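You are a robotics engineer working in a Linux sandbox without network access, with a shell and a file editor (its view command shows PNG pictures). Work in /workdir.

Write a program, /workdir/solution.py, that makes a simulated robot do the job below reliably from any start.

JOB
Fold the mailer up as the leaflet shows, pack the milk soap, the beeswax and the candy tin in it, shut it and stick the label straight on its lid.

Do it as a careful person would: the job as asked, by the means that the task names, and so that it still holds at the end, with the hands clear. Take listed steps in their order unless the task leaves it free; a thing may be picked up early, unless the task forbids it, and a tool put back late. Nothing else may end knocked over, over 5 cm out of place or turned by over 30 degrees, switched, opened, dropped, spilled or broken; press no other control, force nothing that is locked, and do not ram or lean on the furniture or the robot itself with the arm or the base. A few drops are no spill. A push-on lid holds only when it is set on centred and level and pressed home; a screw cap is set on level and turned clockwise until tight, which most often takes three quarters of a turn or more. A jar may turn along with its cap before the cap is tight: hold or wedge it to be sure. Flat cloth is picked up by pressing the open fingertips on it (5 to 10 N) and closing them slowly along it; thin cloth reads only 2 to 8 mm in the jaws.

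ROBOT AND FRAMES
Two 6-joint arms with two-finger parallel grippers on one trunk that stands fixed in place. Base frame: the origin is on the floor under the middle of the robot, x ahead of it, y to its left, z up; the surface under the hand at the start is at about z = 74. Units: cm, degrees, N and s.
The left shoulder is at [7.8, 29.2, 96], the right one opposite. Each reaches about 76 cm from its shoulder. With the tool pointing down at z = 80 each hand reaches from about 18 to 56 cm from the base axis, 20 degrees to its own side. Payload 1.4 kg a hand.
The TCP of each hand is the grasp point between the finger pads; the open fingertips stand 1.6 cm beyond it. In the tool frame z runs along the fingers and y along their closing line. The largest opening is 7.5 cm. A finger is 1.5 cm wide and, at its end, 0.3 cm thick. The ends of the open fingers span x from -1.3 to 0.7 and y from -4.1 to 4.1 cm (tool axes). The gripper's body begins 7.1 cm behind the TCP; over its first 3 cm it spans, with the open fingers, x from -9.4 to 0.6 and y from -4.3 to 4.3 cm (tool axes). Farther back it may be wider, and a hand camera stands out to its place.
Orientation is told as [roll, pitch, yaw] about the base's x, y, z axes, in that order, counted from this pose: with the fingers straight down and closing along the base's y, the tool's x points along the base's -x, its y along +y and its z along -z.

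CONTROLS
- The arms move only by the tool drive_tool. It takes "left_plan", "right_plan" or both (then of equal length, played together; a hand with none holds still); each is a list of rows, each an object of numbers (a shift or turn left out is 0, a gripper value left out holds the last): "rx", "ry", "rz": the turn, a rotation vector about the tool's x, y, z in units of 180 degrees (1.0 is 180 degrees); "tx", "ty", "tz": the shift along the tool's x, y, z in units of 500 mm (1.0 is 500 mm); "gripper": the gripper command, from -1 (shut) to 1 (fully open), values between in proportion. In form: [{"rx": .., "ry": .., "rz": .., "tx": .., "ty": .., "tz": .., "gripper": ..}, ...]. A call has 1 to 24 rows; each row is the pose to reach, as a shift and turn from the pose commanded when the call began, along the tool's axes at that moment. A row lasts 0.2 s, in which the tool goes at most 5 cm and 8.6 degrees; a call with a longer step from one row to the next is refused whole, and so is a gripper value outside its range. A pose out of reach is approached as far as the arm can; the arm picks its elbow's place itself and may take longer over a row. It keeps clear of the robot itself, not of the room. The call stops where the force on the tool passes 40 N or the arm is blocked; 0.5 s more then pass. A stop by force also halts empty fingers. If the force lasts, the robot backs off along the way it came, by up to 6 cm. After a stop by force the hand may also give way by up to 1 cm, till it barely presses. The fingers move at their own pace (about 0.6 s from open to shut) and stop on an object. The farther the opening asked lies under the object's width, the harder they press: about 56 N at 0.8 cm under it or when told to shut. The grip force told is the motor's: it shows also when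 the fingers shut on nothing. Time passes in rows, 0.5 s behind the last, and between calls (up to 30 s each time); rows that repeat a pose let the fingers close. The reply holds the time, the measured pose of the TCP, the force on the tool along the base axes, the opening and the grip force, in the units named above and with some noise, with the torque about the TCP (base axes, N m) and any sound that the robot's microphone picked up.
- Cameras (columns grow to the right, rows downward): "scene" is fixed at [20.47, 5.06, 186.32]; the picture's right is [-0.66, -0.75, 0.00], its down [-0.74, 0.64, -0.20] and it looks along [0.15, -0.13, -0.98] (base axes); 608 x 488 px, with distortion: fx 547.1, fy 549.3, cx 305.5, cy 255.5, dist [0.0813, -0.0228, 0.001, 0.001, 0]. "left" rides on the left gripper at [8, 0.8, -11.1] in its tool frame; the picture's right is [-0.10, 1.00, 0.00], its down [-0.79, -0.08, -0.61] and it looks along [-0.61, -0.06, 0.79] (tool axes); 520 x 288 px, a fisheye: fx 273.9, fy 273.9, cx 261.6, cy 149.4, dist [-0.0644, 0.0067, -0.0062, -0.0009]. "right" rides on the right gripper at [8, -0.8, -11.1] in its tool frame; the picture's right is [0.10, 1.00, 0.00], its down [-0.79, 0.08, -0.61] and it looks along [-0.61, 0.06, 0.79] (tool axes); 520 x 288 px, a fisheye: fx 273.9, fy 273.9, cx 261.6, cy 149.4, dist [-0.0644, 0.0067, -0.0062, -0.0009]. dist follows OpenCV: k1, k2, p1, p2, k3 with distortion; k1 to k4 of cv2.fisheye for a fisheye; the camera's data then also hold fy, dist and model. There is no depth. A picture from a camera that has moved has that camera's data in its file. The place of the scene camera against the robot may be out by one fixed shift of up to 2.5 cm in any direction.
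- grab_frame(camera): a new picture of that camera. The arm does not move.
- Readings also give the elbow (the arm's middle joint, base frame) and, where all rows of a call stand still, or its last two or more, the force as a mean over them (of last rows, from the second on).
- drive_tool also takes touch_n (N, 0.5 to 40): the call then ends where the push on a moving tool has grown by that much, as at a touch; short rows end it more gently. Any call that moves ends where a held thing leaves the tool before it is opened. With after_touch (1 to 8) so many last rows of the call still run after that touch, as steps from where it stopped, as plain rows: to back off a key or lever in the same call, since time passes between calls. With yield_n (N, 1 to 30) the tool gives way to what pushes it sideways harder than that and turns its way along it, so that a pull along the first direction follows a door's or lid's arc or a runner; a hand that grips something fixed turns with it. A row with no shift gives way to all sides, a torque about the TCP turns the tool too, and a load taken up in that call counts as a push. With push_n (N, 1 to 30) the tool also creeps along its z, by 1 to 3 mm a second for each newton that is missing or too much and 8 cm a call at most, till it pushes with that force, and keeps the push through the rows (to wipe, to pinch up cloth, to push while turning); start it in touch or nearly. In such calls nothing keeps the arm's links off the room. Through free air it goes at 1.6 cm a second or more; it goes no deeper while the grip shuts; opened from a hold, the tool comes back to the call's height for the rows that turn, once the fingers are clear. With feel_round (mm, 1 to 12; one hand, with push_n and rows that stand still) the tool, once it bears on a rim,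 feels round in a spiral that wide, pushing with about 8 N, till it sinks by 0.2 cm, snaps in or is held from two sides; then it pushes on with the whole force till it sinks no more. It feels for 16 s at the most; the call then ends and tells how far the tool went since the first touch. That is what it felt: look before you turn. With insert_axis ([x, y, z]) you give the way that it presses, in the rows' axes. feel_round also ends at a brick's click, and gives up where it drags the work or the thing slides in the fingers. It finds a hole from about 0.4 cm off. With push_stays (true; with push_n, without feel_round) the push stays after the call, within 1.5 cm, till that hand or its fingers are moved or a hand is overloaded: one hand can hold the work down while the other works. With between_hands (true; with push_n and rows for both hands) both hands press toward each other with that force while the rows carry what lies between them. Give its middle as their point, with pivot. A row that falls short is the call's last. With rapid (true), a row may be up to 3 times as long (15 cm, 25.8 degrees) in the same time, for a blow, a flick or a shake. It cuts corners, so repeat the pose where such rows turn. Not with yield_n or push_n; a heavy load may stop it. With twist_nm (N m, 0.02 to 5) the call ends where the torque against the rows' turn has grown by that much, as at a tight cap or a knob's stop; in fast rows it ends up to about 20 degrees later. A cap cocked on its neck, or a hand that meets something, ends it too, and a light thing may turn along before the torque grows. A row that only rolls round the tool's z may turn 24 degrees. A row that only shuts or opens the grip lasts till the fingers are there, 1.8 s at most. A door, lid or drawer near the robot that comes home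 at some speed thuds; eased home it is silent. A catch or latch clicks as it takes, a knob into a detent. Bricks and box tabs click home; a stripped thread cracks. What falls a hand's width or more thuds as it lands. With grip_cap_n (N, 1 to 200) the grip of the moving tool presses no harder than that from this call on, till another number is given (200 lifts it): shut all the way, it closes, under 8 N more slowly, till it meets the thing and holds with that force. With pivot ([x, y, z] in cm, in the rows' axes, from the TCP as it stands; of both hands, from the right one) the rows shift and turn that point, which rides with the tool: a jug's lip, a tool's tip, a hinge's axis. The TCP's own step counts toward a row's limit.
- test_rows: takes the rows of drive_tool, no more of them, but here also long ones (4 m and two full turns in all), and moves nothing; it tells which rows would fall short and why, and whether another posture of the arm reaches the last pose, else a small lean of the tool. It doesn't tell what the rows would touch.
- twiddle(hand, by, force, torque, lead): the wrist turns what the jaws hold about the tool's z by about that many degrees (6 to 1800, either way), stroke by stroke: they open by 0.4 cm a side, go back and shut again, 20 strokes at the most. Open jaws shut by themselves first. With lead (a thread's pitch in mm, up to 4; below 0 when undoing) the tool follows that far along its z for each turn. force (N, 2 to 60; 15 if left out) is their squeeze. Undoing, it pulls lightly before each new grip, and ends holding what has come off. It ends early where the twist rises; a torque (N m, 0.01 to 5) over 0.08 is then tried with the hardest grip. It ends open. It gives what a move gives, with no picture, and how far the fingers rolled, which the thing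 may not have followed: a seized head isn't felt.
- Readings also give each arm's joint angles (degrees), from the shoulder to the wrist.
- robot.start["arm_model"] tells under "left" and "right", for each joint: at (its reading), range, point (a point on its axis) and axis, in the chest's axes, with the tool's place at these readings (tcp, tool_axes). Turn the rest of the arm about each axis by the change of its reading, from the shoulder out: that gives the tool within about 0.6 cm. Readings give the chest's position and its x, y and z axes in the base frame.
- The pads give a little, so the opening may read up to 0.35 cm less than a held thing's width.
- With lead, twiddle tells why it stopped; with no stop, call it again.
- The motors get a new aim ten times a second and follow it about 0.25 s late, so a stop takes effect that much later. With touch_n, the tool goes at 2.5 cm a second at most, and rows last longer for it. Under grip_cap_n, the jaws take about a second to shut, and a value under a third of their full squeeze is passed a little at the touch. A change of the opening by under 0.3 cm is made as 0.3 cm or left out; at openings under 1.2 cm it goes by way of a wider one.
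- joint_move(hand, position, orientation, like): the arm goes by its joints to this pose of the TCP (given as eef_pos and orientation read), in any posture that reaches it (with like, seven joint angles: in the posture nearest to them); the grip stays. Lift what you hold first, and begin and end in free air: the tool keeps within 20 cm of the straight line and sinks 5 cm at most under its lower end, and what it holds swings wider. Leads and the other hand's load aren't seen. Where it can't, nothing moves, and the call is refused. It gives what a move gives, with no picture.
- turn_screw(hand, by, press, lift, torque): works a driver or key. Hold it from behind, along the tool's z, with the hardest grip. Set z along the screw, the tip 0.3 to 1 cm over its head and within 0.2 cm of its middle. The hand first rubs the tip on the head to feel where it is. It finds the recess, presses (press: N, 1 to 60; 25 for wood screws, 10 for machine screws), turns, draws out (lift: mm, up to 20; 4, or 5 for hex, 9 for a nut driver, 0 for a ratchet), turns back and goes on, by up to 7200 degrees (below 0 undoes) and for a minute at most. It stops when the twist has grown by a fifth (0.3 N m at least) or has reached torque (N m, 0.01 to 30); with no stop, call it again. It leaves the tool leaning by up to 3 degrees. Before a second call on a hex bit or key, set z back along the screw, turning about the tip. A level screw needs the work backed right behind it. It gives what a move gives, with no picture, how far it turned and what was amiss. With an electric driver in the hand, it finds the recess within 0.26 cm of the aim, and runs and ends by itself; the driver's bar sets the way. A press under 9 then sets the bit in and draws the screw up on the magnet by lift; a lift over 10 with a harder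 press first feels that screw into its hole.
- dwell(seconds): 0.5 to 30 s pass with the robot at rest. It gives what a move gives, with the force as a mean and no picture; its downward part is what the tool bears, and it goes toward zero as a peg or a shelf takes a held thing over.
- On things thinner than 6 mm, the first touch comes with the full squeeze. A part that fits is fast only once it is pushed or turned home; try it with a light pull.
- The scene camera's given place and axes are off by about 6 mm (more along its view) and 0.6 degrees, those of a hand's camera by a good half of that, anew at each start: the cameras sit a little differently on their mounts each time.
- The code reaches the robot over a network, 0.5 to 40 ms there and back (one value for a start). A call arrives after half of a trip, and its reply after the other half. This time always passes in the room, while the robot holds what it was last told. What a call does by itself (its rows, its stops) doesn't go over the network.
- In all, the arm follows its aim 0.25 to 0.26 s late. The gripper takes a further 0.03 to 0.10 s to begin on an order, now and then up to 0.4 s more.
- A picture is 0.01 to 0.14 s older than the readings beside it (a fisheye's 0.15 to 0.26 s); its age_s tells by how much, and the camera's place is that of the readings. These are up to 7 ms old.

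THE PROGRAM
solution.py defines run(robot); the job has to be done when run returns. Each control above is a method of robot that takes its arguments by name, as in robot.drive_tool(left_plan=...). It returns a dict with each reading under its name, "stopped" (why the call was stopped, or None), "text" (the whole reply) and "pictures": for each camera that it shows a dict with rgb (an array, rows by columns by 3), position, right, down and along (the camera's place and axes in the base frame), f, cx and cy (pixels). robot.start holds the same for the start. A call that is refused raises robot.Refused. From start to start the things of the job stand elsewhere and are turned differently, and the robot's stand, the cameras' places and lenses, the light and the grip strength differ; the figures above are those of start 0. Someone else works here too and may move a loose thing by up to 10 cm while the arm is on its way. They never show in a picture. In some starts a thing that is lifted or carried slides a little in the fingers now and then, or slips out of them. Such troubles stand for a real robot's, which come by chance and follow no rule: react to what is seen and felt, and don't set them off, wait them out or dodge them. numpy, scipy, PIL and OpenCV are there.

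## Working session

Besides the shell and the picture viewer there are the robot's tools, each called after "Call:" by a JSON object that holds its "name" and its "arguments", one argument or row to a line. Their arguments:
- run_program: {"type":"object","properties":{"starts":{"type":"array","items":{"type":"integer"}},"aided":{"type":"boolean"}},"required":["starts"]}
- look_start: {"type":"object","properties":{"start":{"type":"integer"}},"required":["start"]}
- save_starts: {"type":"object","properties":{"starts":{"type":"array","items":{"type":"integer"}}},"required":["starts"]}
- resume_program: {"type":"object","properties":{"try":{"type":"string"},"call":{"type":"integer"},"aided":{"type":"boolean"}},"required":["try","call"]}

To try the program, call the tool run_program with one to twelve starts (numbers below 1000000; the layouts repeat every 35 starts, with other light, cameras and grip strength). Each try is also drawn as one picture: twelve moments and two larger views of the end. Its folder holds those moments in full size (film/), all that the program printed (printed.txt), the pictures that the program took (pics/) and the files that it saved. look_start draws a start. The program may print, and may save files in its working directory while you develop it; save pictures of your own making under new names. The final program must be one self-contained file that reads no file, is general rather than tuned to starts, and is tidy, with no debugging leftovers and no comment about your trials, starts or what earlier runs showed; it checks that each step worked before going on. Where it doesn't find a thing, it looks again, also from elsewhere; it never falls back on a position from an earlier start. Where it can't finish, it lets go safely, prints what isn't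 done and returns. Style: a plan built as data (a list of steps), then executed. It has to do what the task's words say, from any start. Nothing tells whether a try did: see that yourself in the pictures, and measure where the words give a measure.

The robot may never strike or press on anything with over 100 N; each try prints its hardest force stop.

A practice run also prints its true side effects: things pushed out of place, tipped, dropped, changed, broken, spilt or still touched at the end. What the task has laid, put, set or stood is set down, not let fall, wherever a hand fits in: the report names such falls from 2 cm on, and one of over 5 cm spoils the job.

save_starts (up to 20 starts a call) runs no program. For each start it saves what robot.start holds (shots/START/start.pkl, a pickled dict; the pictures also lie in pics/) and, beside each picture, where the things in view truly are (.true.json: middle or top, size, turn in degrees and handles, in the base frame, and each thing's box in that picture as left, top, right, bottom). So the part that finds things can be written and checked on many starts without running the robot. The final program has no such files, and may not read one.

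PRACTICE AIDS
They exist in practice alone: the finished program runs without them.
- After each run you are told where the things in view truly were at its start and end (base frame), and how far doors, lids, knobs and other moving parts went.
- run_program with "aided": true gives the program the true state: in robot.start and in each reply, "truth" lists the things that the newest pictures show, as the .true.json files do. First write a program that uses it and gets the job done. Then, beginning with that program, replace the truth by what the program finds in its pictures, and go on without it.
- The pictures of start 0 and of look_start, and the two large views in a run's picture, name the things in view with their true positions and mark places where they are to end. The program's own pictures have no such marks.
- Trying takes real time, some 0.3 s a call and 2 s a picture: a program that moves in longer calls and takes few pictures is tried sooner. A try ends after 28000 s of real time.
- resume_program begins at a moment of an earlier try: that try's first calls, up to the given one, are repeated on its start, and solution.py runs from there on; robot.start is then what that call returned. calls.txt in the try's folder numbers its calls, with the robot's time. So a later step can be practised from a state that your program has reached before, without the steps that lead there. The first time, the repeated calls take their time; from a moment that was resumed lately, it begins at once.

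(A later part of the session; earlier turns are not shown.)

```bash
cd /workdir && cat src/40_scripts.py
```

```text
# ---------------------------------------------------------------- scripts

# The entries of a script:
Move = namedtuple('Move', 'goals step turn hold options')   # straight through the hands' goals
Travel = namedtuple('Travel', 'hand goal')                  # by a free path; no goal: to rest
Scoop = namedtuple('Scoop', 'hand ahead moves undo')        # repeated till the edge is caught
Seat = namedtuple('Seat', 'moves')                          # left out once a click has been heard
Wait = namedtuple('Wait', 'seconds')
Folded = namedtuple('Folded', 'angles')                     # where the creases should now stand
Glance = namedtuple('Glance', '')                           # the mailer must not have moved
Holding = namedtuple('Holding', 'hand least most')          # the opening must lie in this range

# One hand's hold on the mailer while the other works: the scripts to take it, to bear down on
# it and to leave it.
Hold = namedtuple('Hold', 'hand take bear leave')


def both(goals, step=4.0, turn=6.5, hold=0, **options):
    return Move(goals, step, turn, hold, options)


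def move(hand, *goals, **how):
    return both({hand: list(goals)}, **how)


def shifted(goal, shift):
    return goal._replace(point=goal.point + shift)


def pushing(goal, force):
    return goal._replace(force=np.array(force, float))


def placed_goal(site, goal):
    """A goal given in the frame of a site, in the room's frame."""
    axes, origin = frame(site)
    return goal._replace(point=apply(axes, goal.point) + origin, axes=axes @ goal.axes,
                         force=apply(axes, goal.force))


def pointing(point, along, camera_side, width=0.0, force=ZERO):
    z = unit(along)
    x = unit(camera_side - dot(camera_side, z)[..., None] * z)
    axes = np.stack([x, np.cross(z, x), z], -1)
    return Goal(np.array(point, float), axes, width, np.array(force, float), ZERO)


def leaning(point, toward, tilt, width=0.0, force=ZERO):
    """Fingers down and tilted so that they point toward a bearing, the camera trailing."""
    c, s = cos_sin(np.asarray(tilt, float)[..., None])
    return pointing(point, s * heading(toward) - c * UP, -heading(toward), width, force)


def stance(origin, ahead, near):
    """Goals for a hand that works along `ahead` (u), with its camera on the `near` side (v).
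    `tilt` lays the hand back against u and `lean` toward v; `finger` picks the leading (1) or
    trailing (-1) pad as the contact and `corner` a point along its end."""
    origin, basis = np.array([*origin, 0.0]), np.c_[ahead, near, UP]
    handedness = round(np.linalg.det(basis))
    upright = np.array([[0, 1, 0], [1, 0, 0], [0, 0, -1.0]])

    def goal(u, v, z, tilt=0, lean=0, yaw=0, spin=0, width=0.0, force=ZERO, finger=0, corner=0):
        axes = rot(yaw * UP) @ rot(-tilt * Y) @ rot(-lean * X) @ rot(spin * UP) @ upright
        return Goal(origin + basis @ [u, v, z], basis @ axes * [1, handedness, 1], width,
                    basis @ force, np.array([corner, finger * width / 2 * handedness, 0]))
    return goal


def side_stance(hand, y=WALL_Y):
    return stance((0, SIGN[hand] * y), -SIGN[hand] * Y, -X)


def press(hand, goal, force, height):
    """Come down on a point from a height and bear on it."""
    return [move(hand, shifted(goal, UP * height), shifted(goal, UP)),
            move(hand, goal, pushing(goal, force), step=0.4)]


def scoop(hand, at, length, v):
    """Get a finger under a flat panel whose edge lies at u = -length: its pad lifts the edge by
    friction, and the hand then rolls back about a corner of the pad till the edge slides up it."""
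    def pad(u, z, force=ZERO, pose=(7, 0, 10)):
        return at(u - length, v - 0.7, z, *pose, width=3.8, force=force, finger=-1, corner=-0.7)

    down, push = (0, 0, -4), (5, 0, 0.3)
    moves = [move(hand, pad(-1.2, 3), pad(-1.2, 1.2)),
             move(hand, pad(-1.2, 0), pad(-1.2, 0, down), pad(0.1, 0, down), pad(0.1, 0, (5, 0, -4)),
                  pad(0.1, 0, push), pad(0.2, 1.3, push), step=0.4),
             move(hand, pad(0.2, 1.3, push, (15, 20, 10)), pad(0.2, 1.3, push, (38, 23, -2)), turn=5),
             move(hand, at(1.5 - length, v, 1.2, 48, 10, width=3.8, finger=-1), step=0.6)]
    undo = move(hand, pad(-1.5, 1.5, pose=(40, 10, 0)), pad(-2, 3))
    return [Travel(hand, pad(-1.2, 4)), Scoop(hand, pad(1, 0).point - pad(0, 0).point, moves, undo)]


def arc(at, v, radius, tilts, **pose):
    """Goals behind a wall that is hinged at u = 0 and stands at some angle."""
    def goal(angle, push=0.0):
        c, s = cos_sin(angle)
        return at(-radius * c - 0.45 * s, v, radius * s - 0.45 * c + CARD / 2,
                  np.interp(angle, *tilts), force=(push * s, 0, push * c), **pose)
    return goal


def swing(hand, behind, start, end, push):
    angles = np.linspace(start, end, 9)[1:]
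    return move(hand, behind(start), *[behind(a, push) for a in angles], step=1.2, hold=2)


def glide(hand, behind, start, end):
    return move(hand, *[behind(a) for a in np.linspace(start, end, 6)], step=2)


def crease(hand, behind, start, standing):
    """Fold a wall far over and hold it there, so that it springs back to about upright."""
    meeting = max(start, standing - 8)
    return [glide(hand, behind, start, meeting), swing(hand, behind, meeting, 131, 5.5),
            move(hand, behind(140, 10.5), behind(148, 13), step=1.2, hold=2), Wait(6),
            glide(hand, behind, 148, 75)]


# Notches in the left half of the flat blank's outline that take a fingertip: x, y and the way out.
FRONT_NOTCH, BACK_NOTCH, THUMB_NOTCH = (-6.3, 14.8, 135), (6.3, 14.8, 45), (-11.7, 0, 180)
WING_NOTCH, TUCK_NOTCH = (12.5, 10.8, 75), (23.4, 8.3, 50)
NOTCH_PAIRS = [(np.multiply(a, [1, side, side]), np.multiply(b, [1, -side, -side]))
               for a, b in ((BACK_NOTCH, FRONT_NOTCH), (WING_NOTCH, FRONT_NOTCH),
                            (TUCK_NOTCH, FRONT_NOTCH), (BACK_NOTCH, THUMB_NOTCH),
                            (WING_NOTCH, THUMB_NOTCH), (TUCK_NOTCH, THUMB_NOTCH),
                            (FRONT_NOTCH, BACK_NOTCH), (FRONT_NOTCH, WING_NOTCH),
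                            (WING_NOTCH, WING_NOTCH)) for side in (1, -1)]
NOTCH_APPROACH = [(2, 5, 0, 0), (2, 1.2, 0, 0)]
TRAILING_REACH = 44.5   # beyond this a fingertip leads its wrist, and digs in if it slides outward


def in_notches(arms, notches, spin, site, out=0.0, z=0.0, squeeze=2.5, down=3.0):
    """In the room's frame: the left and the right fingertip in two notches of the blank."""
    points = at_site(site, np.array([(x, y, z) + out * heading(way) for x, y, way in notches]))
    points, goals = np.moveaxis(points, -2, 0), {}
    for hand, point, opposite in zip(HANDS, points, points[::-1]):
        away = point - arms[hand].shoulder
        tilt = np.clip(2.25 * (norm(away[..., :2]) - TRAILING_REACH), 0, 44) - 7
        goal = leaning(point + 0.011 * (abs(tilt[..., None]) - 12) * UP, bearing(away), tilt, 0.0,
                       squeeze * unit(opposite - point) - down * UP)
        goals[hand] = goal._replace(axes=goal.axes @ rot(SIGN[hand] * spin * UP))
    return goals


def slide_blank(grip, sites):
    """Take the flat blank through the sites between two fingertips that slide on the table."""
    def through(*poses, **how):
        goals = [grip(*pose) for pose in poses]
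        return both({hand: [goal[hand] for goal in goals] for hand in HANDS}, **how)

    first, last = sites[0], sites[-1]
    sliding = through(*[(site,) for site in sites[1:]], step=1.5, hold=1)
    for hand, goals in sliding.goals.items():
        ways = unit(np.diff([goal.point for goal in [grip(first)[hand], *goals]], axis=0))
        goals[:] = [pushing(goal, goal.force + 2.3 * way) for goal, way in zip(goals, ways)]
    high, low = NOTCH_APPROACH
    return [*[Travel(*pair) for pair in grip(first, *high).items()], Glance(), through((first, *low)),
            through((first, 2, 0, 0, 0), (first, 2, 0, 0, 3), (first, 0, 0, 4, 3), step=0.5), sliding,
            through((last, 0, 0, 0, 3), (last, 0.6, 0, 0, 0), (last, 1.1, 2, 0, 0), step=1),
            through((last, 1.1, 6, 0, 0))]


# For the front and back walls the mailer lies across the robot, its lid to the left.
AT_FRONT, AT_BACK = stance((-WALL_X, 0), X, Y), stance((WALL_X, 0), -X, Y)
FROM_FRONT, FROM_BACK = stance((0, 0), X, Y), stance((0, 0), -X, Y)


def lift_front_wall():
    far = FROM_BACK(-10, 3, CARD, 30, spin=90, width=7.5)
    near = FROM_BACK(-1, 3, CARD, 35, spin=90, width=7.5)
    behind = arc(AT_FRONT, 3, 4.9, ([0, 60], [48, 42]), width=3.8, finger=-1)
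    return [Travel('left', shifted(far, 4 * UP)), Glance(), *press('left', far, (-2, 0, -16), 4),
            *scoop('right', AT_FRONT, 6.45, 3),
            move('left', far, shifted(far, 2 * UP), step=1), *press('left', near, (-2, 0, -22), 2),
            swing('right', behind, 15, 58, 5), glide('right', behind, 58, 20),
            move('right', *[AT_FRONT(u, 3, z, 48, width=3.8, finger=-1)
                            for u, z in ((-9, 2), (-10, 6))]),
            move('left', near, shifted(near, 5 * UP)), Folded({'front': 25})]


def base_hold():
    goal = FROM_FRONT(-2.5, 0, CARD, 54)
    out = [FROM_FRONT(u, 0, z, 54) for u, z in ((-2.5, 1), (-6, 6), (-14, 7))]
    return Hold('right', [Travel('right', shifted(goal, 6 * UP)), Glance()],
                press('right', goal, (1, 0, -22), 6), [move('right', goal, *out, step=2.5)])


def lift_back_wall():
    """Raise the back wall by the far end of the lid till a finger fits behind it."""
    def under_tuck(angle, push=0.0):
        sag = min(1, angle / 20)
        x, _, z = on_panel('tuck', {'back': angle, 'lid': 14 * sag, 'tuck': 4 * sag}, 26.3, 0, -0.4)
        c, s = cos_sin(angle + 16)
        return AT_BACK(WALL_X - x, 0, z, np.interp(angle, [0, 100], [48, 30]), 22, width=4.5,
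                       finger=-1, force=(push * s, 0, push * c))

    return [*scoop('left', AT_BACK, 23.35, 0),
            move('left', *[under_tuck(a, 1.3) for a in np.linspace(5, 110, 12)], step=2.5, hold=2),
            move('left', *[under_tuck(a) for a in np.linspace(95, 48, 4)],
                 AT_BACK(-20, 0, 21, 40, 25, width=4.5, finger=-1), AT_BACK(-22, 0, 12, 55, 25)),
            Folded({'back': 50})]


def fold_back_wall(standing=50):
    behind = arc(AT_BACK, 0, 5.3, ([40, 90, 135, 160], [62, 50, 25, 15]), lean=15)
    return [Travel('left', AT_BACK(-15, 0, 7, 62, 20)), move('left', AT_BACK(-12, 0, 6, 62, 15)),
            *crease('left', behind, 32, standing),
            move('left', AT_BACK(-9, 0, 6, 45, 15), AT_BACK(-16, 0, 12, 35, 15)),
            Folded({'back': 83})]


def fold_front_wall(standing=25):
    inside = FROM_BACK(-2, 0, CARD, 3, 18)
    behind = arc(AT_FRONT, 0, 5.2, ([30, 130], [55, 54]))
    return [Travel('left', FROM_BACK(3, 1, 9, 3, 22)), Glance(),
            move('left', FROM_BACK(3, 0, 3, 3, 18)), *press('left', inside, (-2, 0, -20), 2),
            Travel('right', AT_FRONT(-9, 0, 4, 55)), move('right', AT_FRONT(-8, 0, 1, 55)),
            *crease('right', behind, 12, standing), move('right', AT_FRONT(-10, 0, 9, 45)),
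            Folded({'front': 85}),
            move('left', inside, shifted(inside, 2 * UP), FROM_BACK(1, 1, 10, 3, 22))]


# From here on the mailer faces the robot, and one hand holds it by the front wall.
def wall_grip(hand, z=3.8, width=0.0):
    return stance((-WALL_X, 0), X, SIGN[hand] * Y)(0, 4, z, 0, 28, width=width)


def wall_hold(hand):
    grip = wall_grip(hand)
    take = [Travel(hand, wall_grip(hand, 10, 4)), Glance(), move(hand, wall_grip(hand, width=4)),
            move(hand, grip, hold=3, grip_cap_n=200), Holding(hand, 0.08, 0.8), Folded({'front': 90})]
    leave = [move(hand, grip), move(hand, wall_grip(hand, width=3), hold=2),
             move(hand, wall_grip(hand, 10, 3))]
    return Hold(hand, take, [move(hand, grip, pushing(grip, -18 * UP), step=0.5)], leave)


def by_front_wall(hand, sites, out=0.0):
    return {hand: placed_goal(sites, wall_grip(hand, 3.8 + 2 * out, out))}


def carry(hand, sites):
    """In the room's frame: lift the front wall a little and take the mailer through the sites."""
    first, last = (placed_goal(site, wall_grip(hand)) for site in (sites[0], sites[-1]))
    lifted = [placed_goal(site, wall_grip(hand, 4.6)) for site in sites]
    return [move(hand, first, *lifted, last, step=1.5, turn=5), Holding(hand, 0.08, 0.8)]


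def fold_ears(hand):
    """The back ear is pushed low and near its crease, because its wall gives way; for the front
    ear the hand leans away from the lid's wing."""
    at, script = side_stance(hand, EAR_Y), []
    for k, name, near, z, poses in ((-1, 'back', 3.4, 2.5, ([56, 55, 45], [12, 30, 40], [0, -15, -22])),
                                    (1, 'front', 4.1, 3.0, ([50, 55, 54], [0, 17, 10], [0, -12, -5]))):
        def behind(angle, push=0.0, radius=None):
            (c, s), radius = cos_sin(angle), radius or np.interp(angle, [-45, 30], [4.2, near])
            normal = np.array([s, -k * c, 0])
            point = np.array([-radius * c, k * (5.75 - radius * s), z]) - 0.6 * normal
            return at(*point, *[np.interp(angle, [0, 90, 155], p) for p in poses],
                      force=push * normal)

        script += [Travel(hand, at(-11, k * 11, 4, 48, 10 - 12 * k)), move(hand, behind(-62)),
                   move(hand, *[behind(a, 10.2 / near) for a in np.linspace(-45, 155, 12)],
                        step=1.5, hold=12),
                   move(hand, behind(120), behind(75), behind(65, radius=7), step=2.5),
                   Folded({f'{hand} {name} ear': 85})]
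    return script


def right_back_wall(hand):
    """Folding the ears knocks the back wall outward; push it upright again by the lid's wing."""
    def behind(x, lean, u=-2.2, push=0.0):
        return side_stance(hand, EAR_Y)(u, -x, 11.5, 56, lean, force=(0, push, 0))

    return [Travel(hand, behind(14, 25, -7.5)), move(hand, behind(14, 25)),
            move(hand, behind(9, 10), behind(4.6, -2, push=2.4), step=1.5, hold=4),
            move(hand, behind(9, 10), behind(9, 10, -8)), Folded({'back': 87})]


def lift_side_wall(hand):
    at = side_stance(hand)
    behind = arc(at, 1, 10.5, ([0, 100], [48, 30]), lean=22, width=4.5, finger=-1)
    return [*scoop(hand, at, 13.47, 0.4), swing(hand, behind, 8, 100, 1.8),
            glide(hand, behind, 100, 35),
            move(hand, at(-13, 1, 8, 45, 22, width=4.5, finger=-1),
                 at(-17, 1, 7, 58, 22, width=3)), Folded({hand + ' outer': 45})]


def astride(hand, z, width=0.0, push=0.0, v=1.0):
    return side_stance(hand)(0.35, v, z, 0, 26, width=width, force=-push * UP)


def seat_tabs(hand):
    """Stroke down the doubled wall with a light pinch till its tabs enter their slots."""
    strokes = [Seat([move(hand, astride(hand, 1.3, 2), astride(hand, 3.6, 2), step=1.5, hold=1),
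                     move(hand, astride(hand, 3.6), hold=6, grip_cap_n=squeeze),
                     move(hand, astride(hand, 3.2, push=push - 2), astride(hand, 1.5, push=push),
                          step=0.4, hold=2)])
               for squeeze, push in ((9, 11), (9, 12), (13, 16), (9, 12), (18, 20))]
    return [*strokes, move(hand, astride(hand, 1.5), astride(hand, 1.5, 3), hold=2),
            move(hand, astride(hand, 10, 3, v=4), grip_cap_n=200)]


def roll_side_wall(hand, curled=False):
    """The leading finger rolls the inner wall over while the trailing one backs the outer wall.
    A wall that has sprung back `curled` is pushed upright by the trailing finger instead."""
    at = side_stance(hand)
    behind = arc(at, 1, 10.5, ([0, 100], [58, 58]), lean=22, width=3, finger=1)
    script = [Travel(hand, at(-15, 1, 7, 58, 22, width=3)),
              move(hand, at(-12, 1, 5, 58, 22, width=3, finger=1)),
              swing(hand, behind, 32, 90, 1.8)]
    stages = [(25, 58, 7.4), (45, 54, 7.4), (70, 46, 7.4), (90, 38, 7.4), (115, 28, 6.2),
              (135, 18, 4.8), (155, 8, 3.2)]
    if curled:
        outside, upright = (at(u, 1, z, 50, 24, width=7.4, finger=-1, force=(push, 0, 0))
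                            for u, z, push in ((-10, 3, 0), (-0.7, 3.8, 4)))
        script = [Folded({hand + ' top': 60, hand + ' inner': 45}), Travel(hand, outside),
                  move(hand, upright, step=1.2, hold=2)]
        stages = stages[3:]
    for angle, tilt, width in stages:
        c, s = cos_sin(angle)
        push = 3 * min(1, (180 - angle) / 60)
        goal = at(0.3 + 4.6 * s - 0.2 * c, 1, 6.6 + 4.6 * c, tilt, 26, width=width, finger=1,
                  force=(push * c, 0, -push * s))
        script += [move(hand, goal, step=1.2, hold=2), Folded(side_folded(hand))]
    return [*script, move(hand, astride(hand, 1.2, 4), step=0.8),
            move(hand, astride(hand, 1.2), hold=4), *seat_tabs(hand)]


def reseat_tabs(hand):
    return [Travel(hand, astride(hand, 10, 4, v=4)), move(hand, astride(hand, 2.4, 4), step=1.5),
            *seat_tabs(hand)]


def click_side_wall(hand):
    top = side_stance(hand)(0.35, 0.5, 6.9, 0, 8, spin=90)
    return [Travel(hand, shifted(top, 3 * UP)), Glance(), *press(hand, top, -14 * UP, 3),
            move(hand, pushing(top, -24 * UP), hold=3), move(hand, top, shifted(top, 3 * UP))]


def item_grip(item, lean, back=0.0):
    """In an item's frame: the open fingers on either side of it, or drawn back from there."""
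    goal = leaning(0.8 * UP, 0, lean, item.width + 2.4)
    return shifted(goal, -back * goal.axes[:, 2])


def held(item):
    return Holding('left', item.width - 0.7, item.width + 0.5)


def pick_up(item, lean, squeeze):
    shut = item_grip(item, lean)._replace(width=0.0)
    return [move('left', item_grip(item, lean, 2.5)), move('left', item_grip(item, lean), step=0.8),
            move('left', shut, hold=6, grip_cap_n=squeeze), held(item),
            move('left', shifted(shut, 3 * UP), step=0.8), held(item)]


def set_down(item, lean):
    shut = item_grip(item, lean)._replace(width=0.0)
    return [Travel('left', shifted(shut, 3 * UP)), held(item), move('left', shut, step=0.7, hold=1),
            move('left', item_grip(item, lean), hold=3), move('left', item_grip(item, lean, 6))]


def rake(item, tilt, camera_side):
    """Reach over a far item, with x pointing away from the shoulder, and draw it nearer."""
    at = stance((0, 0), X, camera_side * Y)
    beyond = item.length / 2 + item.height * np.tan(np.radians(tilt)) + 0.5
    return [Travel('left', at(beyond - 2, 0, 5, tilt)),
            *press('left', at(beyond, 0, 0, tilt), -2 * UP, 3),
            move('left', at(beyond - 15, 0, 0, tilt, force=-2 * UP), step=1.5),
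            move('left', at(beyond - 13, 0, 1, tilt), at(beyond - 13, 0, 6, tilt))]


def put_in(item, lean):
    hand, (y, nudged) = 'left', item.place

    def at(y, z, width=0.0, x=0.8):
        return leaning([x, y, z], 0, lean, width)

    script = [Travel(hand, at(15, 4.5, x=-3)), Glance(), held(item),
              move(hand, at(14.5, 9.6, x=-2), at(y, 9.6, x=-1), at(y, 8), step=3), held(item),
              move(hand, at(y, 3), step=1.5), held(item),
              move(hand, at(y, 1.05), step=0.6, hold=2),
              move(hand, at(y, 1, item.width + 0.7), hold=3),
              move(hand, at(y, 3.3, item.width + 0.7), step=1.2)]
    end = at(y, 9.5, item.width + 0.7, -1)
    if nudged != y:
        side, half = np.sign(y), item.width / 2
        beside, touching = y - side * (half + 1.5), nudged - side * (half + 0.35)
        end = at(beside, 9.5, x=-1)
        script += [move(hand, at(y, 3.4), at(beside, 3.4), hold=1),
                   move(hand, at(beside, 1.1), at(touching, 1.1), at(beside, 1.3), step=0.7)]
    return script + [move(hand, end)]


WING_SLANT = {'left': 37, 'right': 33}   # unlike, so that the wrists pass above one another


def wing_grip(hand, wing, lid, width=0.0, out=0.0, reach=3.9):
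    axes, shift = fold_panels({'back': 89, 'lid': lid + 1, hand + ' wing': wing})[hand + ' wing']
    c, s = cos_sin(WING_SLANT[hand])
    along = np.array([-c, -SIGN[hand] * s, 0])
    point = np.array([LID_HINGE + 6.3, SIGN[hand] * (WING_Y + reach), 0]) - out * along
    return pointing(axes @ point + shift, axes @ along, axes @ [-s, SIGN[hand] * c, 0], width)


def fold_wings(angles):
    """Pinch both wings, twist them in and lower the lid by them till they are inside the walls."""
    start = angles.get('lid', -4)
    twisted = {hand: min(angles.get(hand + ' wing', 0), 92) for hand in HANDS}

    def approach(hand):
        share = np.clip(twisted[hand] / 40, 0, 1)
        return Travel(hand, wing_grip(hand, twisted[hand], start, 3.5, 4.5 * share, 9.5 - 5.6 * share))

    def wings(*poses, width=0.0, out=0.0, **how):
        return both({hand: [wing_grip(hand, max(wing, twisted[hand]), max(lid, min(start, 8)), width, out)
                            for wing, lid in poses] for hand in HANDS}, **how)

    pinched = [Holding(hand, 0.08, 0.8) for hand in HANDS]
    return [*map(approach, HANDS), Glance(), wings((0, start), width=3.5, step=1.2),
            wings((0, start), hold=3, grip_cap_n=200), *pinched,
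            wings((15, -4), (30, -4), (45, -2), turn=5, hold=1),
            wings((60, 1), (75, 5), (88, 10), (95, 16), turn=5, hold=1),
            Folded({'lid': 5, 'left wing': 50, 'right wing': 50}), *pinched,
            wings((95, 24), (95, 30), turn=5, hold=1), wings((94, 36), (92, 42), turn=5, hold=1),
            Folded({'lid': 38, 'left wing': 89, 'right wing': 89}),
            wings((92, 42), width=1.4, hold=2), wings((92, 42), width=1.4, out=4.5, step=1.5),
            both({hand: [wing_grip(hand, 62, 40, 1.4, 5.5)] for hand in HANDS})]


def across_lid(lean, tilt=25):
    """The axes of the right hand with its fingers down and closing along the mailer's x."""
    return rot(-lean * Y) @ rot(tilt * X) @ np.array([[0, -1, 0], [-1, 0, 0], [0, 0, -1.0]])


def straddle(lid, tuck, radius, push=0.0, lean=10, tilt=25):
    """The right hand astride the lid's front crease, its nearer pad on the tuck flap."""
    angles, width = {'back': 90, 'lid': lid, 'tuck': tuck}, 6.0
    point = on_panel('tuck', angles, TUCK_HINGE + radius, 0, -CARD / 2)
    if tuck > 52:
        c, s = cos_sin(lid)
        depth = (on_panel('lid', angles, 20, 0, -CARD / 2) - point) @ [c, 0, s]
        width = float(np.clip(depth / cos_sin(lid - lean)[0], 0, 7.5))
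    c, s = cos_sin(lid + tuck)
    return Goal(point, across_lid(lean, tilt), width, -push * np.array([c, 0, s]), Y * width / 2)


def on_lid(lid, push=0.0, width=7.4, lean=0):
    """The right hand's farther pad on the lid."""
    point = on_panel('lid', {'back': 90, 'lid': lid}, LID_HINGE + 6.9, 0, -CARD / 2)
    return Goal(point, across_lid(lean), width, -push * UP, -Y * width / 2)


def lid_stop(x, y, z, push=0.0, toward=35, pitch=27):
    """The left fingertip on the left wall, where it bars the wing and holds the box down."""
    c, s = cos_sin(pitch)
    return pointing([x, y, z], c * heading(-toward) - s * UP, heading(-90 - toward), 0.0,
                    -push * UP)


def fold_tuck(angles):
    """The left fingertip bars the lid's way while the right hand folds the flap over."""
    stages, radii, pushes = np.array([(8, 5.1, 3.5), (22, 5.1, 5.5), (36, 5.1, 6), (50, 5, 6.5),
                                      (65, 4.9, 6.5), (80, 4.7, 6), (95, 4.5, 5), (112, 4.2, 4)]).T

    def folding(lid, tuck, push=None):
        return straddle(lid, tuck, np.interp(tuck, stages, radii),
                        np.interp(tuck, stages, pushes) if push is None else push,
                        np.interp(tuck, [80, 124], [10, 20]), np.interp(tuck, [0, 60], [40, 25]))

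    lid, tuck = min(angles['lid'], 44), np.clip(angles.get('tuck', 0), 0, 90)
    first = folding(lid, tuck, 0)
    return [Travel('left', lid_stop(-6, 12.5, 9.5, toward=40)), Glance(),
            move('left', lid_stop(-5.6, 9, 8.2), lid_stop(-4.3, 7.2, 7.5), lid_stop(-3.5, 6.9, 6.4),
                 lid_stop(-3.5, 6.9, 6.4, 12), step=0.6),
            Travel('right', shifted(first, 3 * UP)), move('right', first, step=1),
            move('right', folding(44, tuck, 1.5), folding(46, tuck + 8, 3.5), step=0.7, hold=1),
            *[move('right', folding(46, stage), step=0.7, hold=1)
              for stage in stages if stage > tuck + 12],
            Folded({'tuck': 70})]


def lower_flap():
    """With flap and lid between the fingers, lower the flap into the box."""
    def lowering(lid, tuck, push=3.5):
        return pushing(straddle(lid, tuck, 4, lean=max(20, lid + tuck / 2 - 92)), -push * UP)

    return [move('right', lowering(46, 122, 2), hold=1),
            move('left', lid_stop(-3.6, 6.9, 6.4), lid_stop(-4.6, 7.6, 7.3),
                 lid_stop(-5.4, 9.8, 8.2), lid_stop(-4, 16, 10, 0, 30, 35), step=1),
            Travel('left', None),
            *[move('right', lowering(*stage), step=0.6, hold=1)
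              for stage in ((50, 122), (55, 122), (60, 120), (64, 118), (68, 118))],
            *[move('right', on_lid(lid, 5.5, width, lean), step=0.6, hold=2)
              for lid, width, lean in ((72, 4.4, 22), (76, 4.6, 12), (80, 6, 4))]]


def press_lid():
    return [*[move('right', on_lid(*stage), step=0.6, hold=2)
              for stage in ((86, 6), (90, 6), (90, 14))],
            move('right', on_lid(90), shifted(on_lid(90), 4 * UP)), Folded(SHUT_BOX)]


def raise_lid(angles):
    """Hook the right hand under the side of a flap that has stayed outside, and lift the lid."""
    lid, (c, s) = angles['lid'], cos_sin(angles['lid'] + angles['tuck'] - 5)
    along = rot(82 * UP) @ rot(18 * Y) @ X

    def hook(lid, gap, out=0.0, push=0.0):
        point = on_panel('tuck', {**angles, 'lid': lid}, TUCK_HINGE + 4.4, -6, gap) - out * along
        goal = pointing(point, along, np.cross([c, 0, s], along), 4.5, push * UP)
        return goal._replace(offset=-2.25 * Y)

    on_wall = lid_stop(-4.6, 9.1, 6.9)
    return [Travel('left', shifted(on_wall, 2 * (UP + Y))), Glance(),
            *press('left', on_wall, -8 * UP, 1.5),
            Travel('right', hook(lid, 1.2, 6)), move('right', hook(lid, 1.2), step=1),
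            move('right', *[hook(a, 0.3, push=1.5) for a in np.linspace(lid, 33, 5)], step=0.8, hold=3),
            move('right', hook(35, 1.2), hook(35, 1.2, 6), step=1.2), Folded({'lid': 37}),
            move('left', on_wall, shifted(on_wall, 2 * (UP + Y)))]


# How the right hand holds the label: turned by `yaw` in the label's plane, its camera to one `side`.
LabelHold = namedtuple('LabelHold', 'yaw side')
PINCH_DEPTH, LABEL_SAG = 1.5, 7


def label_grip(hold, point, pitch, width=0.0):
    """The lower pad under a point near the free end of a label that slopes down along x."""
    slope, s = rot(pitch * Y), cos_sin(hold.yaw)[1]
    goal = pointing(point + slope @ [-0.6 * abs(s), -1.6 * s, 0], slope @ heading(hold.yaw),
                    slope @ heading(hold.yaw + 90 * hold.side), width)
    return goal._replace(offset=-hold.side * width / 2 * Y)


def peel_label(hold, pitch, pull):
    """In the frame of the label on its feeder: bend its overhanging end up with the lower pad
    till it lies in line with the fingers, pinch it and draw it off."""
    def grip(bent, width=0.0, below=0.0, back=0.0):
        edge = np.array([-1.5, 0, FEEDER_SIZE[2] + 0.2]) - 3 * rot(bent * Y) @ X
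        goal = label_grip(hold, edge + rot(pitch * Y) @ [PINCH_DEPTH, 0, -below], pitch, width)
        return shifted(goal, -back * goal.axes[:, 2])

    off = ((0, 1), (0.5, 1.8), (0.5 + 0.3 * pull, 2.8), (0.5 + pull, 4.5), (0.5 + pull, 8))
    return [Travel('right', grip(0, 4, -1, 6)),
            move('right', grip(0, 4, 1.1, 3.5), grip(0, 4, 1.1), step=1, hold=1),
            move('right', grip(0, 4), grip(pitch / 2, 2.8), grip(pitch, 1.4), step=0.5, hold=2),
            move('right', grip(pitch), hold=4, grip_cap_n=200),
            move('right', *[shifted(grip(pitch), z * UP - x * X) for x, z in off], step=1)]


def dab(x, y, z=0.0, width=0.0):
    return leaning([x, y, LID_TOP + z], -90, 36, width)


def label_over_lid(pitch, height):
    """Where the label is pinched, and its axes and middle, when its far end is this high."""
    axes, half = rot((pitch + LABEL_SAG) * Y), LABEL_SIZE[0] / 2
    middle = np.array([half - 0.3, 0, LID_TOP + height]) - half * axes[:, 0]
    return middle - (half - PINCH_DEPTH) * axes[:, 0], axes, middle


def lay_label(hold, pitch):
    """Set the label's far end on the lid, lay it down, hold it there and slide the fingers off."""
    def over(height):
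        return label_grip(hold, label_over_lid(pitch, height)[0], pitch)

    laid, opened = (label_grip(hold, np.array([-2.9, 0, LID_TOP + 1]), pitch, width)
                    for width in (0.0, 1.3))
    return [Travel('right', over(3)), move('right', over(0), over(-1.1), laid, step=0.7, hold=1),
            Travel('left', dab(3, 0, 3)), *press('left', dab(3, 0), -6 * UP, 3),
            move('right', opened, hold=3), move('right', shifted(opened, -4.5 * X), step=0.6),
            move('right', shifted(opened, 4 * UP - 6 * X)), Travel('right', None),
            move('left', dab(3, 0), dab(3, 0, 2))]


def press_label():
    script = [Travel('left', dab(2, 0, 2.5, 3.4))]
    for x, y in product((2, -2), (-2.2, 0, 2.2)):
        on, over = dab(x, y, 0, 3.4), dab(x, y, 1.3, 3.4)
        script.append(move('left', over, on, pushing(on, -10 * UP), on, over, step=0.8))
    return script + [move('left', dab(-2, 2.2, 4, 3.4))]
```

```bash
cd /workdir && cat src/10_base.py src/30_mailer.py src/70_robot.py
```

```text
"""Fold a roll-end mailer, pack it, shut it and label it with two arms.

The job is the list PLAN at the end of this file. Each step has an action and a check. An action
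builds a script (a list of moves, mostly in the mailer's frame), rehearses it against a model of
the arms and the room, and plays it. Units are cm, degrees and N. In the mailer's frame x points
from the front wall to the lid, y to the left and z up from the table.
"""
import re
from collections import Counter, namedtuple
from functools import partial
from itertools import product

import cv2
import numpy as np
from scipy import ndimage, sparse
from scipy.sparse.csgraph import dijkstra
from scipy.spatial import KDTree
from scipy.spatial.transform import Rotation

HANDS = ('left', 'right')
SIGN = {'left': 1, 'right': -1}
OTHER = {'left': 'right', 'right': 'left'}
TABLE = 74.0
X, Y, UP = np.eye(3)
ZERO = np.zeros(3)
LEVEL = np.diag([-1.0, 1.0, -1.0])


class Trouble(Exception):
    """Something did not go as planned: back off, look again and retry."""


# ---------------------------------------------------------------- geometry

def cos_sin(angle):
    return np.cos(np.radians(angle)), np.sin(np.radians(angle))


def heading(angle):
    c, s = cos_sin(angle)
    return np.stack([c, s, 0 * c], -1)


def bearing(vector):
    return np.degrees(np.arctan2(vector[..., 1], vector[..., 0]))


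def wrap(angle, period=360):
    return (angle + period / 2) % period - period / 2


def dot(a, b):
    return np.einsum('...i,...i->...', a, b)


def norm(vector):
    return np.sqrt(dot(vector, vector))


def unit(vector):
    vector = np.asarray(vector, float)
    return vector / (norm(vector)[..., None] + 1e-12)


def apply(matrix, vector):
    return np.einsum('...ij,...j->...i', matrix, vector)


def rot(vector):
    """Rotation matrices of rotation vectors."""
    vector = np.radians(vector)
    matrices = Rotation.from_rotvec(vector.reshape(-1, 3)).as_matrix()
    return matrices.reshape(*vector.shape, 3)


def turn_between(a, b):
    """The rotation vector, in the axes a, that takes them to the axes b."""
    return np.degrees(Rotation.from_matrix(np.swapaxes(a, -1, -2) @ b).as_rotvec())


def frame(site):
    """Axes and origin of a site (x, y, angle) on the table."""
    site = np.asarray(site, float)
    return rot(site[..., 2:] * UP), site * [1, 1, 0] + TABLE * UP


def at_site(site, points):
    axes, origin = frame(site)
    return points @ np.swapaxes(axes, -1, -2) + origin[..., None, :]


def site_change(site, seen):
    """From one site to another, of a thing that looks the same when turned half round."""
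    return np.r_[seen[:2] - site[:2], wrap(seen[2] - site[2], 180)]


def segment_distance(a, b):
    u, v = a[..., 1, :] - a[..., 0, :], b[..., 1, :] - b[..., 0, :]
    w = a[..., 0, :] - b[..., 0, :]
    uu, vv, uv, uw, vw = dot(u, u) + 1e-9, dot(v, v) + 1e-9, dot(u, v), dot(u, w), dot(v, w)
    s = np.clip((uv * vw - uw * vv) / (uu * vv - uv * uv + 1e-9), 0, 1)
    t = np.clip((uv * s + vw) / vv, 0, 1)
    s = np.clip((uv * t - uw) / uu, 0, 1)
    return norm(w + u * s[..., None] - v * t[..., None])


def fit(residual, prior, scale=np.inf, start=None, rounds=6):
    """Robust Gauss-Newton with a zero-mean prior; gives the solution and its information."""
    prior = np.asarray(prior, float)
    x = np.zeros(len(prior)) if start is None else np.array(start, float)
    for _ in range(rounds):
        r = residual(x)
        jacobian = np.stack([(residual(x + d) - r) / 1e-3 for d in 1e-3 * np.eye(len(x))], 1)
        weighted = jacobian.T / (1 + (r / scale) ** 2)
        information = weighted @ jacobian + np.diag(prior ** -2)
        x = x - np.linalg.solve(information, weighted @ r + x / prior ** 2)
    return x, information


def climb(score, x, steps, levels=4):
    """Pattern search for a maximum, halving the steps at each level."""
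    x, steps = np.array(x, float), np.diag(np.array(steps, float))
    best = score(x)
    for _ in range(levels):
        improved = True
        while improved:
            improved = False
            for step in np.r_[steps, -steps]:
                value = score(x + step)
                if value > best:
                    x, best, improved = x + step, value, True
        steps /= 2
    return x, best


# ---------------------------------------------------------------- the things

CARD = 0.28
WALL_X, WALL_Y, EAR_Y, LID_HINGE, TUCK_HINGE, WING_Y = 5.65, 9.33, 9.0, 12.13, 23.12, 8.2
LID_TOP = 6.6
Panel = namedtuple('Panel', 'parent hinge axis outline')
Item = namedtuple('Item', 'length width height place')

# `place` is where along the mailer's y the item is set down and where it is then nudged to.
ITEMS = {'milk soap': Item(7.2, 4.6, 2.0, (-3.2, -4.8)),
         'beeswax': Item(7.8, 3.0, 1.7, (3.6, 5.6)),
         'candy tin': Item(4.9, 4.9, 1.8, (0.8, 0.8))}
LABEL_SIZE = (9.0, 6.0)
FEEDER_SIZE, FEEDER_BEHIND_LABEL = np.array([12.0, 12.0, 7.5]), 3.8


def cut_panels():
    """The panels of the flat blank, each hinged on its parent."""
    def mirrored(half):
        return half + [(x, -y) for x, y in half[::-1]]

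    base = mirrored([(WALL_X, WALL_Y), (-WALL_X, WALL_Y)])
    panels = {
        'base': Panel(None, (0, 0), (0, 0), base),
        'front': Panel('base', (-WALL_X, 0), (0, 1), mirrored(
            [(-WALL_X, 9.1), (-12.1, 9.1), (-12.1, 1.1), (-11.2, 0.5)])),
        'back': Panel('base', (WALL_X, 0), (0, -1), mirrored([(LID_HINGE, 9.1), (WALL_X, 9.1)])),
        'lid': Panel('back', (LID_HINGE, 0), (0, -1), mirrored(
            [(TUCK_HINGE, WING_Y), (LID_HINGE, 8.3)])),
        'tuck': Panel('lid', (TUCK_HINGE, 0), (0, -1), mirrored(
            [(29, 5.8), (28.85, 6.55), (28.45, 7.2), (27.8, 7.6), (27, 7.75), (TUCK_HINGE, 7.75)]))}
    ear = [(5.95, EAR_Y), (11.8, EAR_Y), (11.8, 11.9), (10.45, 14.3), (6.3, 14.3), (5.95, 13.95)]
    wing = [(12.45, WING_Y), (22.4, WING_Y), (20.5, 13.85), (17.2, 13.85), (15.6, 13),
            (14.2, 11.75), (13, 10.1)]
    inner = [(5.35, 16.52), (5.15, 22.8), (4.15, 22.8), (4.1, 23.05), (1.9, 23.05), (1.85, 22.8)]
    for side, s in SIGN.items():
        def across(half):
            return half + [(-x, y) for x, y in half[::-1]]

        for name, parent, outline in (
                ('front ear', 'front', [(-x, y) for x, y in ear]), ('back ear', 'back', ear),
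                ('outer', 'base', across([(5.75, WALL_Y), (5.75, 15.83)])),
                ('top', side + ' outer', across([(5.35, 15.83), (5.35, 16.52)])),
                ('inner', side + ' top', across(inner)), ('wing', 'lid', wing)):
            panels[f'{side} {name}'] = Panel(parent, (0, s * outline[0][1]), (s, 0),
                                             [(x, s * y) for x, y in outline])
    return panels


PANELS = cut_panels()
HINGES = np.array([(*panel.hinge, 0) for panel in PANELS.values()], float)
HINGE_AXES = np.array([(*panel.axis, 0) for panel in PANELS.values()], float)


def fold_panels(angles):
    """Each panel's turn and shift from the flat blank when the creases stand at these angles."""
    turns = rot(HINGE_AXES * [[angles.get(name, 0.0)] for name in PANELS])
    placed = {None: (np.eye(3), UP * CARD / 2)}
    for (name, panel), turn, hinge in zip(PANELS.items(), turns, HINGES):
        axes, shift = placed[panel.parent]
        placed[name] = axes @ turn, shift + axes @ (hinge - turn @ hinge)
    return placed


def on_panel(name, angles, x, y, z=0.0):
    axes, shift = fold_panels(angles)[name]
    return axes @ [x, y, z] + shift


def trace_outline(outline, spacing):
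    """Points along a closed outline, with its direction there and whether they are corners."""
    corners = np.c_[outline, np.zeros(len(outline))]
    points, tangents, starts = [], [], []
    for a, b in zip(corners, np.roll(corners, -1, 0)):
        count = max(1, round(norm(b - a) / spacing))
        points += list(np.linspace(a, b, count, endpoint=False))
        tangents += count * [unit(b - a)]
        starts += [True] + (count - 1) * [False]
    return np.array(points), np.array(tangents), np.array(starts)


def surface_points(angles, spacing=2.0):
    """Points along the rims and across the faces of the mailer."""
    placed, points = fold_panels(angles), []
    for name, panel in PANELS.items():
        rim = trace_outline(panel.outline, spacing)[0]
        face = np.r_[rim, (2 * rim + rim.mean(0)) / 3, (rim[::2] + 2 * rim.mean(0)) / 3]
        points.append(face @ placed[name][0].T + placed[name][1])
    return np.concatenate(points)


def side_folded(side):
    return {f'{side} {name}': 90 for name in ('front ear', 'back ear', 'outer', 'top', 'inner')}


# The creases' angles at each stage of the leaflet.
FLAT = {}
WALLS_UP = {'front': 85, 'back': 83}
RIGHT_ROLLED = {'front': 90, 'back': 88, **side_folded('right')}
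OPEN_BOX = {**RIGHT_ROLLED, 'back': 90, **side_folded('left')}
SHUT_BOX = {**OPEN_BOX, 'lid': 90, 'tuck': 90, 'left wing': 90, 'right wing': 90}


# ---------------------------------------------------------------- driving

ROW_KEYS = ('tx', 'ty', 'tz', 'rx', 'ry', 'rz', 'gripper')
ROWS_A_CALL, ROW_SHIFT, ROW_TURN = 24, 4.7, 8.1


class Rig:
    """The robot itself: turns tracks of goals into its rows, and its frames into Pictures."""

    def __init__(self, robot, arms):
        self.robot, self.arms, self.reply, self.heard = robot, arms, robot.start, ''
        self.scene_pose = camera_pose(robot.start['pictures']['scene'])
        self.sent, self.aimed, self.lag, self.unsure = {}, {}, {}, set()
        for hand, arm in arms.items():
            tip, axes = self.reading(hand)
            position, view = camera_pose(robot.start['pictures'][hand])
            arm.seat, arm.seat_axes = (position - tip) @ axes, axes.T @ view
            self.adopt_reading(hand)

    def reading(self, hand):
        turn = Rotation.from_euler('xyz', self.reply[hand + '_orientation'], degrees=True)
        axes = turn.as_matrix() @ LEVEL
        return self.reply[hand + '_eef_pos'] + FINGERTIP * axes[:, 2], axes

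    def opening(self, hand):
        return self.reply[hand + '_grip_width']

    def joints(self, hand):
        return self.arms[hand].nominal_joints(*self.reading(hand))[0]

    def contact(self, hand):
        """Where the point of contact of the hand's last goal truly is."""
        tip, axes = self.arms[hand].posture(self.joints(hand))[:2]
        return tip + axes @ self.aimed[hand].offset

    def hulls(self, hand):
        """The arm's true hull, and the one by which the robot keeps the other arm off it."""
        arm = self.arms[hand]
        return [arm.hull(posture, self.opening(hand))
                for posture in (arm.posture(self.joints(hand)), arm.nominal(self.sent[hand]))]

    def adopt(self, hand, q):
        """Take these joint readings as the ones commanded."""
        width = self.aimed[hand].width if hand in self.aimed else self.opening(hand)
        self.aimed[hand] = Goal(*self.arms[hand].posture(q)[:2], width, ZERO, ZERO)
        self.sent[hand], self.lag[hand] = q, np.zeros(6)

    def adopt_reading(self, hand):
        self.adopt(hand, self.joints(hand))
        self.unsure.add(hand)

    def call(self, control, **arguments):
        try:
            reply = getattr(self.robot, control)(**arguments)
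        except self.robot.Refused as refusal:
            raise Trouble(f'the robot refused: {refusal}') from refusal
        self.reply = {**self.reply, **reply}
        self.heard += reply.get('heard') or ''
        short = [line for line in reply['text'].splitlines()
                 if 'short by' in line or 'out of reach' in line]
        if reply['stopped'] or short:
            reason = reply['stopped'] or short[0]
            for hand in HANDS:
                if hand + '_plan' in arguments or 'out of reach' not in reason:
                    self.adopt_reading(hand)
            raise Trouble(reason)
        return reply

    def synchronise(self, hand):
        """Rows count from the commanded pose, which is unknown at first and after a stop."""
        q = np.clip(self.sent[hand], JOINT_RANGE[0] + 2, JOINT_RANGE[1] - 2)
        tip, axes = self.arms[hand].nominal(q)[:2]
        orientation = Rotation.from_matrix(axes @ LEVEL).as_euler('xyz', degrees=True)
        self.call('joint_move', hand=hand, position=(tip - FINGERTIP * axes[:, 2]).tolist(),
                  orientation=orientation.tolist(), like=list(self.reply[hand + '_joint angles']))
        self.adopt(hand, q)
        self.unsure.discard(hand)

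    def commands(self, hand, track):
        """The joint aims, from the present one on, that make the soft joints follow a track."""
        arm, goals, lags = self.arms[hand], stack([self.aimed[hand], *track]), [self.lag[hand]]
        q = arm.joints(goals)[0]
        for change in np.diff(q, axis=0):
            lags.append(np.clip(lags[-1] + 3 * change, -JOINT_FRICTION, JOINT_FRICTION))
        self.aimed[hand], self.lag[hand] = track[-1], lags[-1]
        return np.r_[[self.sent[hand]], np.clip(q + arm.preload(q, goals) + lags, *JOINT_RANGE)[1:]]

    def tool_poses(self, hand, q):
        tip, axes = self.arms[hand].nominal(q)[:2]
        return tip - FINGERTIP * axes[..., 2], axes

    def plan_rows(self, hand, q, widths):
        """The rows that take a hand from its present aim through these joint readings."""
        tcp, axes = self.tool_poses(hand, np.r_[[self.sent[hand]], q])
        values = np.c_[(tcp[1:] - tcp[0]) @ axes[0] / 50, turn_between(axes[0], axes[1:]) / 180,
                       np.clip(np.divide(widths, 3.75) - 1, -1, 1)]
        self.sent[hand] = q[-1]
        return [dict(zip(ROW_KEYS, row)) for row in values.tolist()]

    def follow(self, tracks, slips=3, **options):
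        """Play tracks of equal length, with as many rows between their goals as it takes. The
        robot stops both hands when card slides out from between the fingers; that is most often
        meant, so they go on, and the scripts themselves check what has to be held."""
        before = dict(self.aimed)
        aims, counts = {hand: self.commands(hand, track) for hand, track in tracks.items()}, []
        for hand, q in aims.items():
            tcp, axes = self.tool_poses(hand, q)
            counts += [norm(np.diff(tcp, axis=0)) / ROW_SHIFT, abs(np.diff(q, axis=0)).max(1) / 9,
                       norm(turn_between(axes[:-1], axes[1:])) / ROW_TURN]
        counts = np.max(counts, 0).astype(int) + 1
        rows = [(k, share) for k, count in enumerate(counts)
                for share in np.arange(1, count + 1) / count]
        for first in range(0, len(rows), ROWS_A_CALL):
            index, share = map(np.array, zip(*rows[first:first + ROWS_A_CALL]))
            plans = {hand + '_plan': self.plan_rows(
                hand, q[index] + share[:, None] * (q[index + 1] - q[index]),
                [tracks[hand][k].width for k in index]) for hand, q in aims.items()}
            try:
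                self.call('drive_tool', **plans, **options)
            except Trouble as trouble:
                if not slips or 'left the tool' not in str(trouble):
                    raise
                row = re.search(r'row (\d+)', str(trouble))
                reached = index[:int(row[1]) if row else None][-1]
                return self.follow({hand: tracks.get(hand, len(counts) * [before[hand]])[reached:]
                                    for hand in HANDS}, slips - 1)

    def move(self, entry, site=None):
        """Play a Move whose goals are given in the frame of a site, or else of the room."""
        goals = {hand: [goal if site is None else placed_goal(site, goal) for goal in goals]
                 for hand, goals in entry.goals.items()}
        tracks = interpolate(self.aimed, goals, entry.step, entry.turn)
        self.follow({hand: track + entry.hold * track[-1:] for hand, track in tracks.items()},
                    **entry.options)

    def frame(self, camera):
        """A camera's frame and its true pose; for a hand's camera also the joint readings."""
        if camera == 'scene':
            return self.call('grab_frame', camera=camera)['pictures'][camera], self.scene_pose, None
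        self.call('dwell', seconds=0.6)
        data = self.call('grab_frame', camera=camera)['pictures'][camera]
        q = self.arms[camera].camera_joints(*camera_pose(data))
        return data, self.arms[camera].camera(q), q
```

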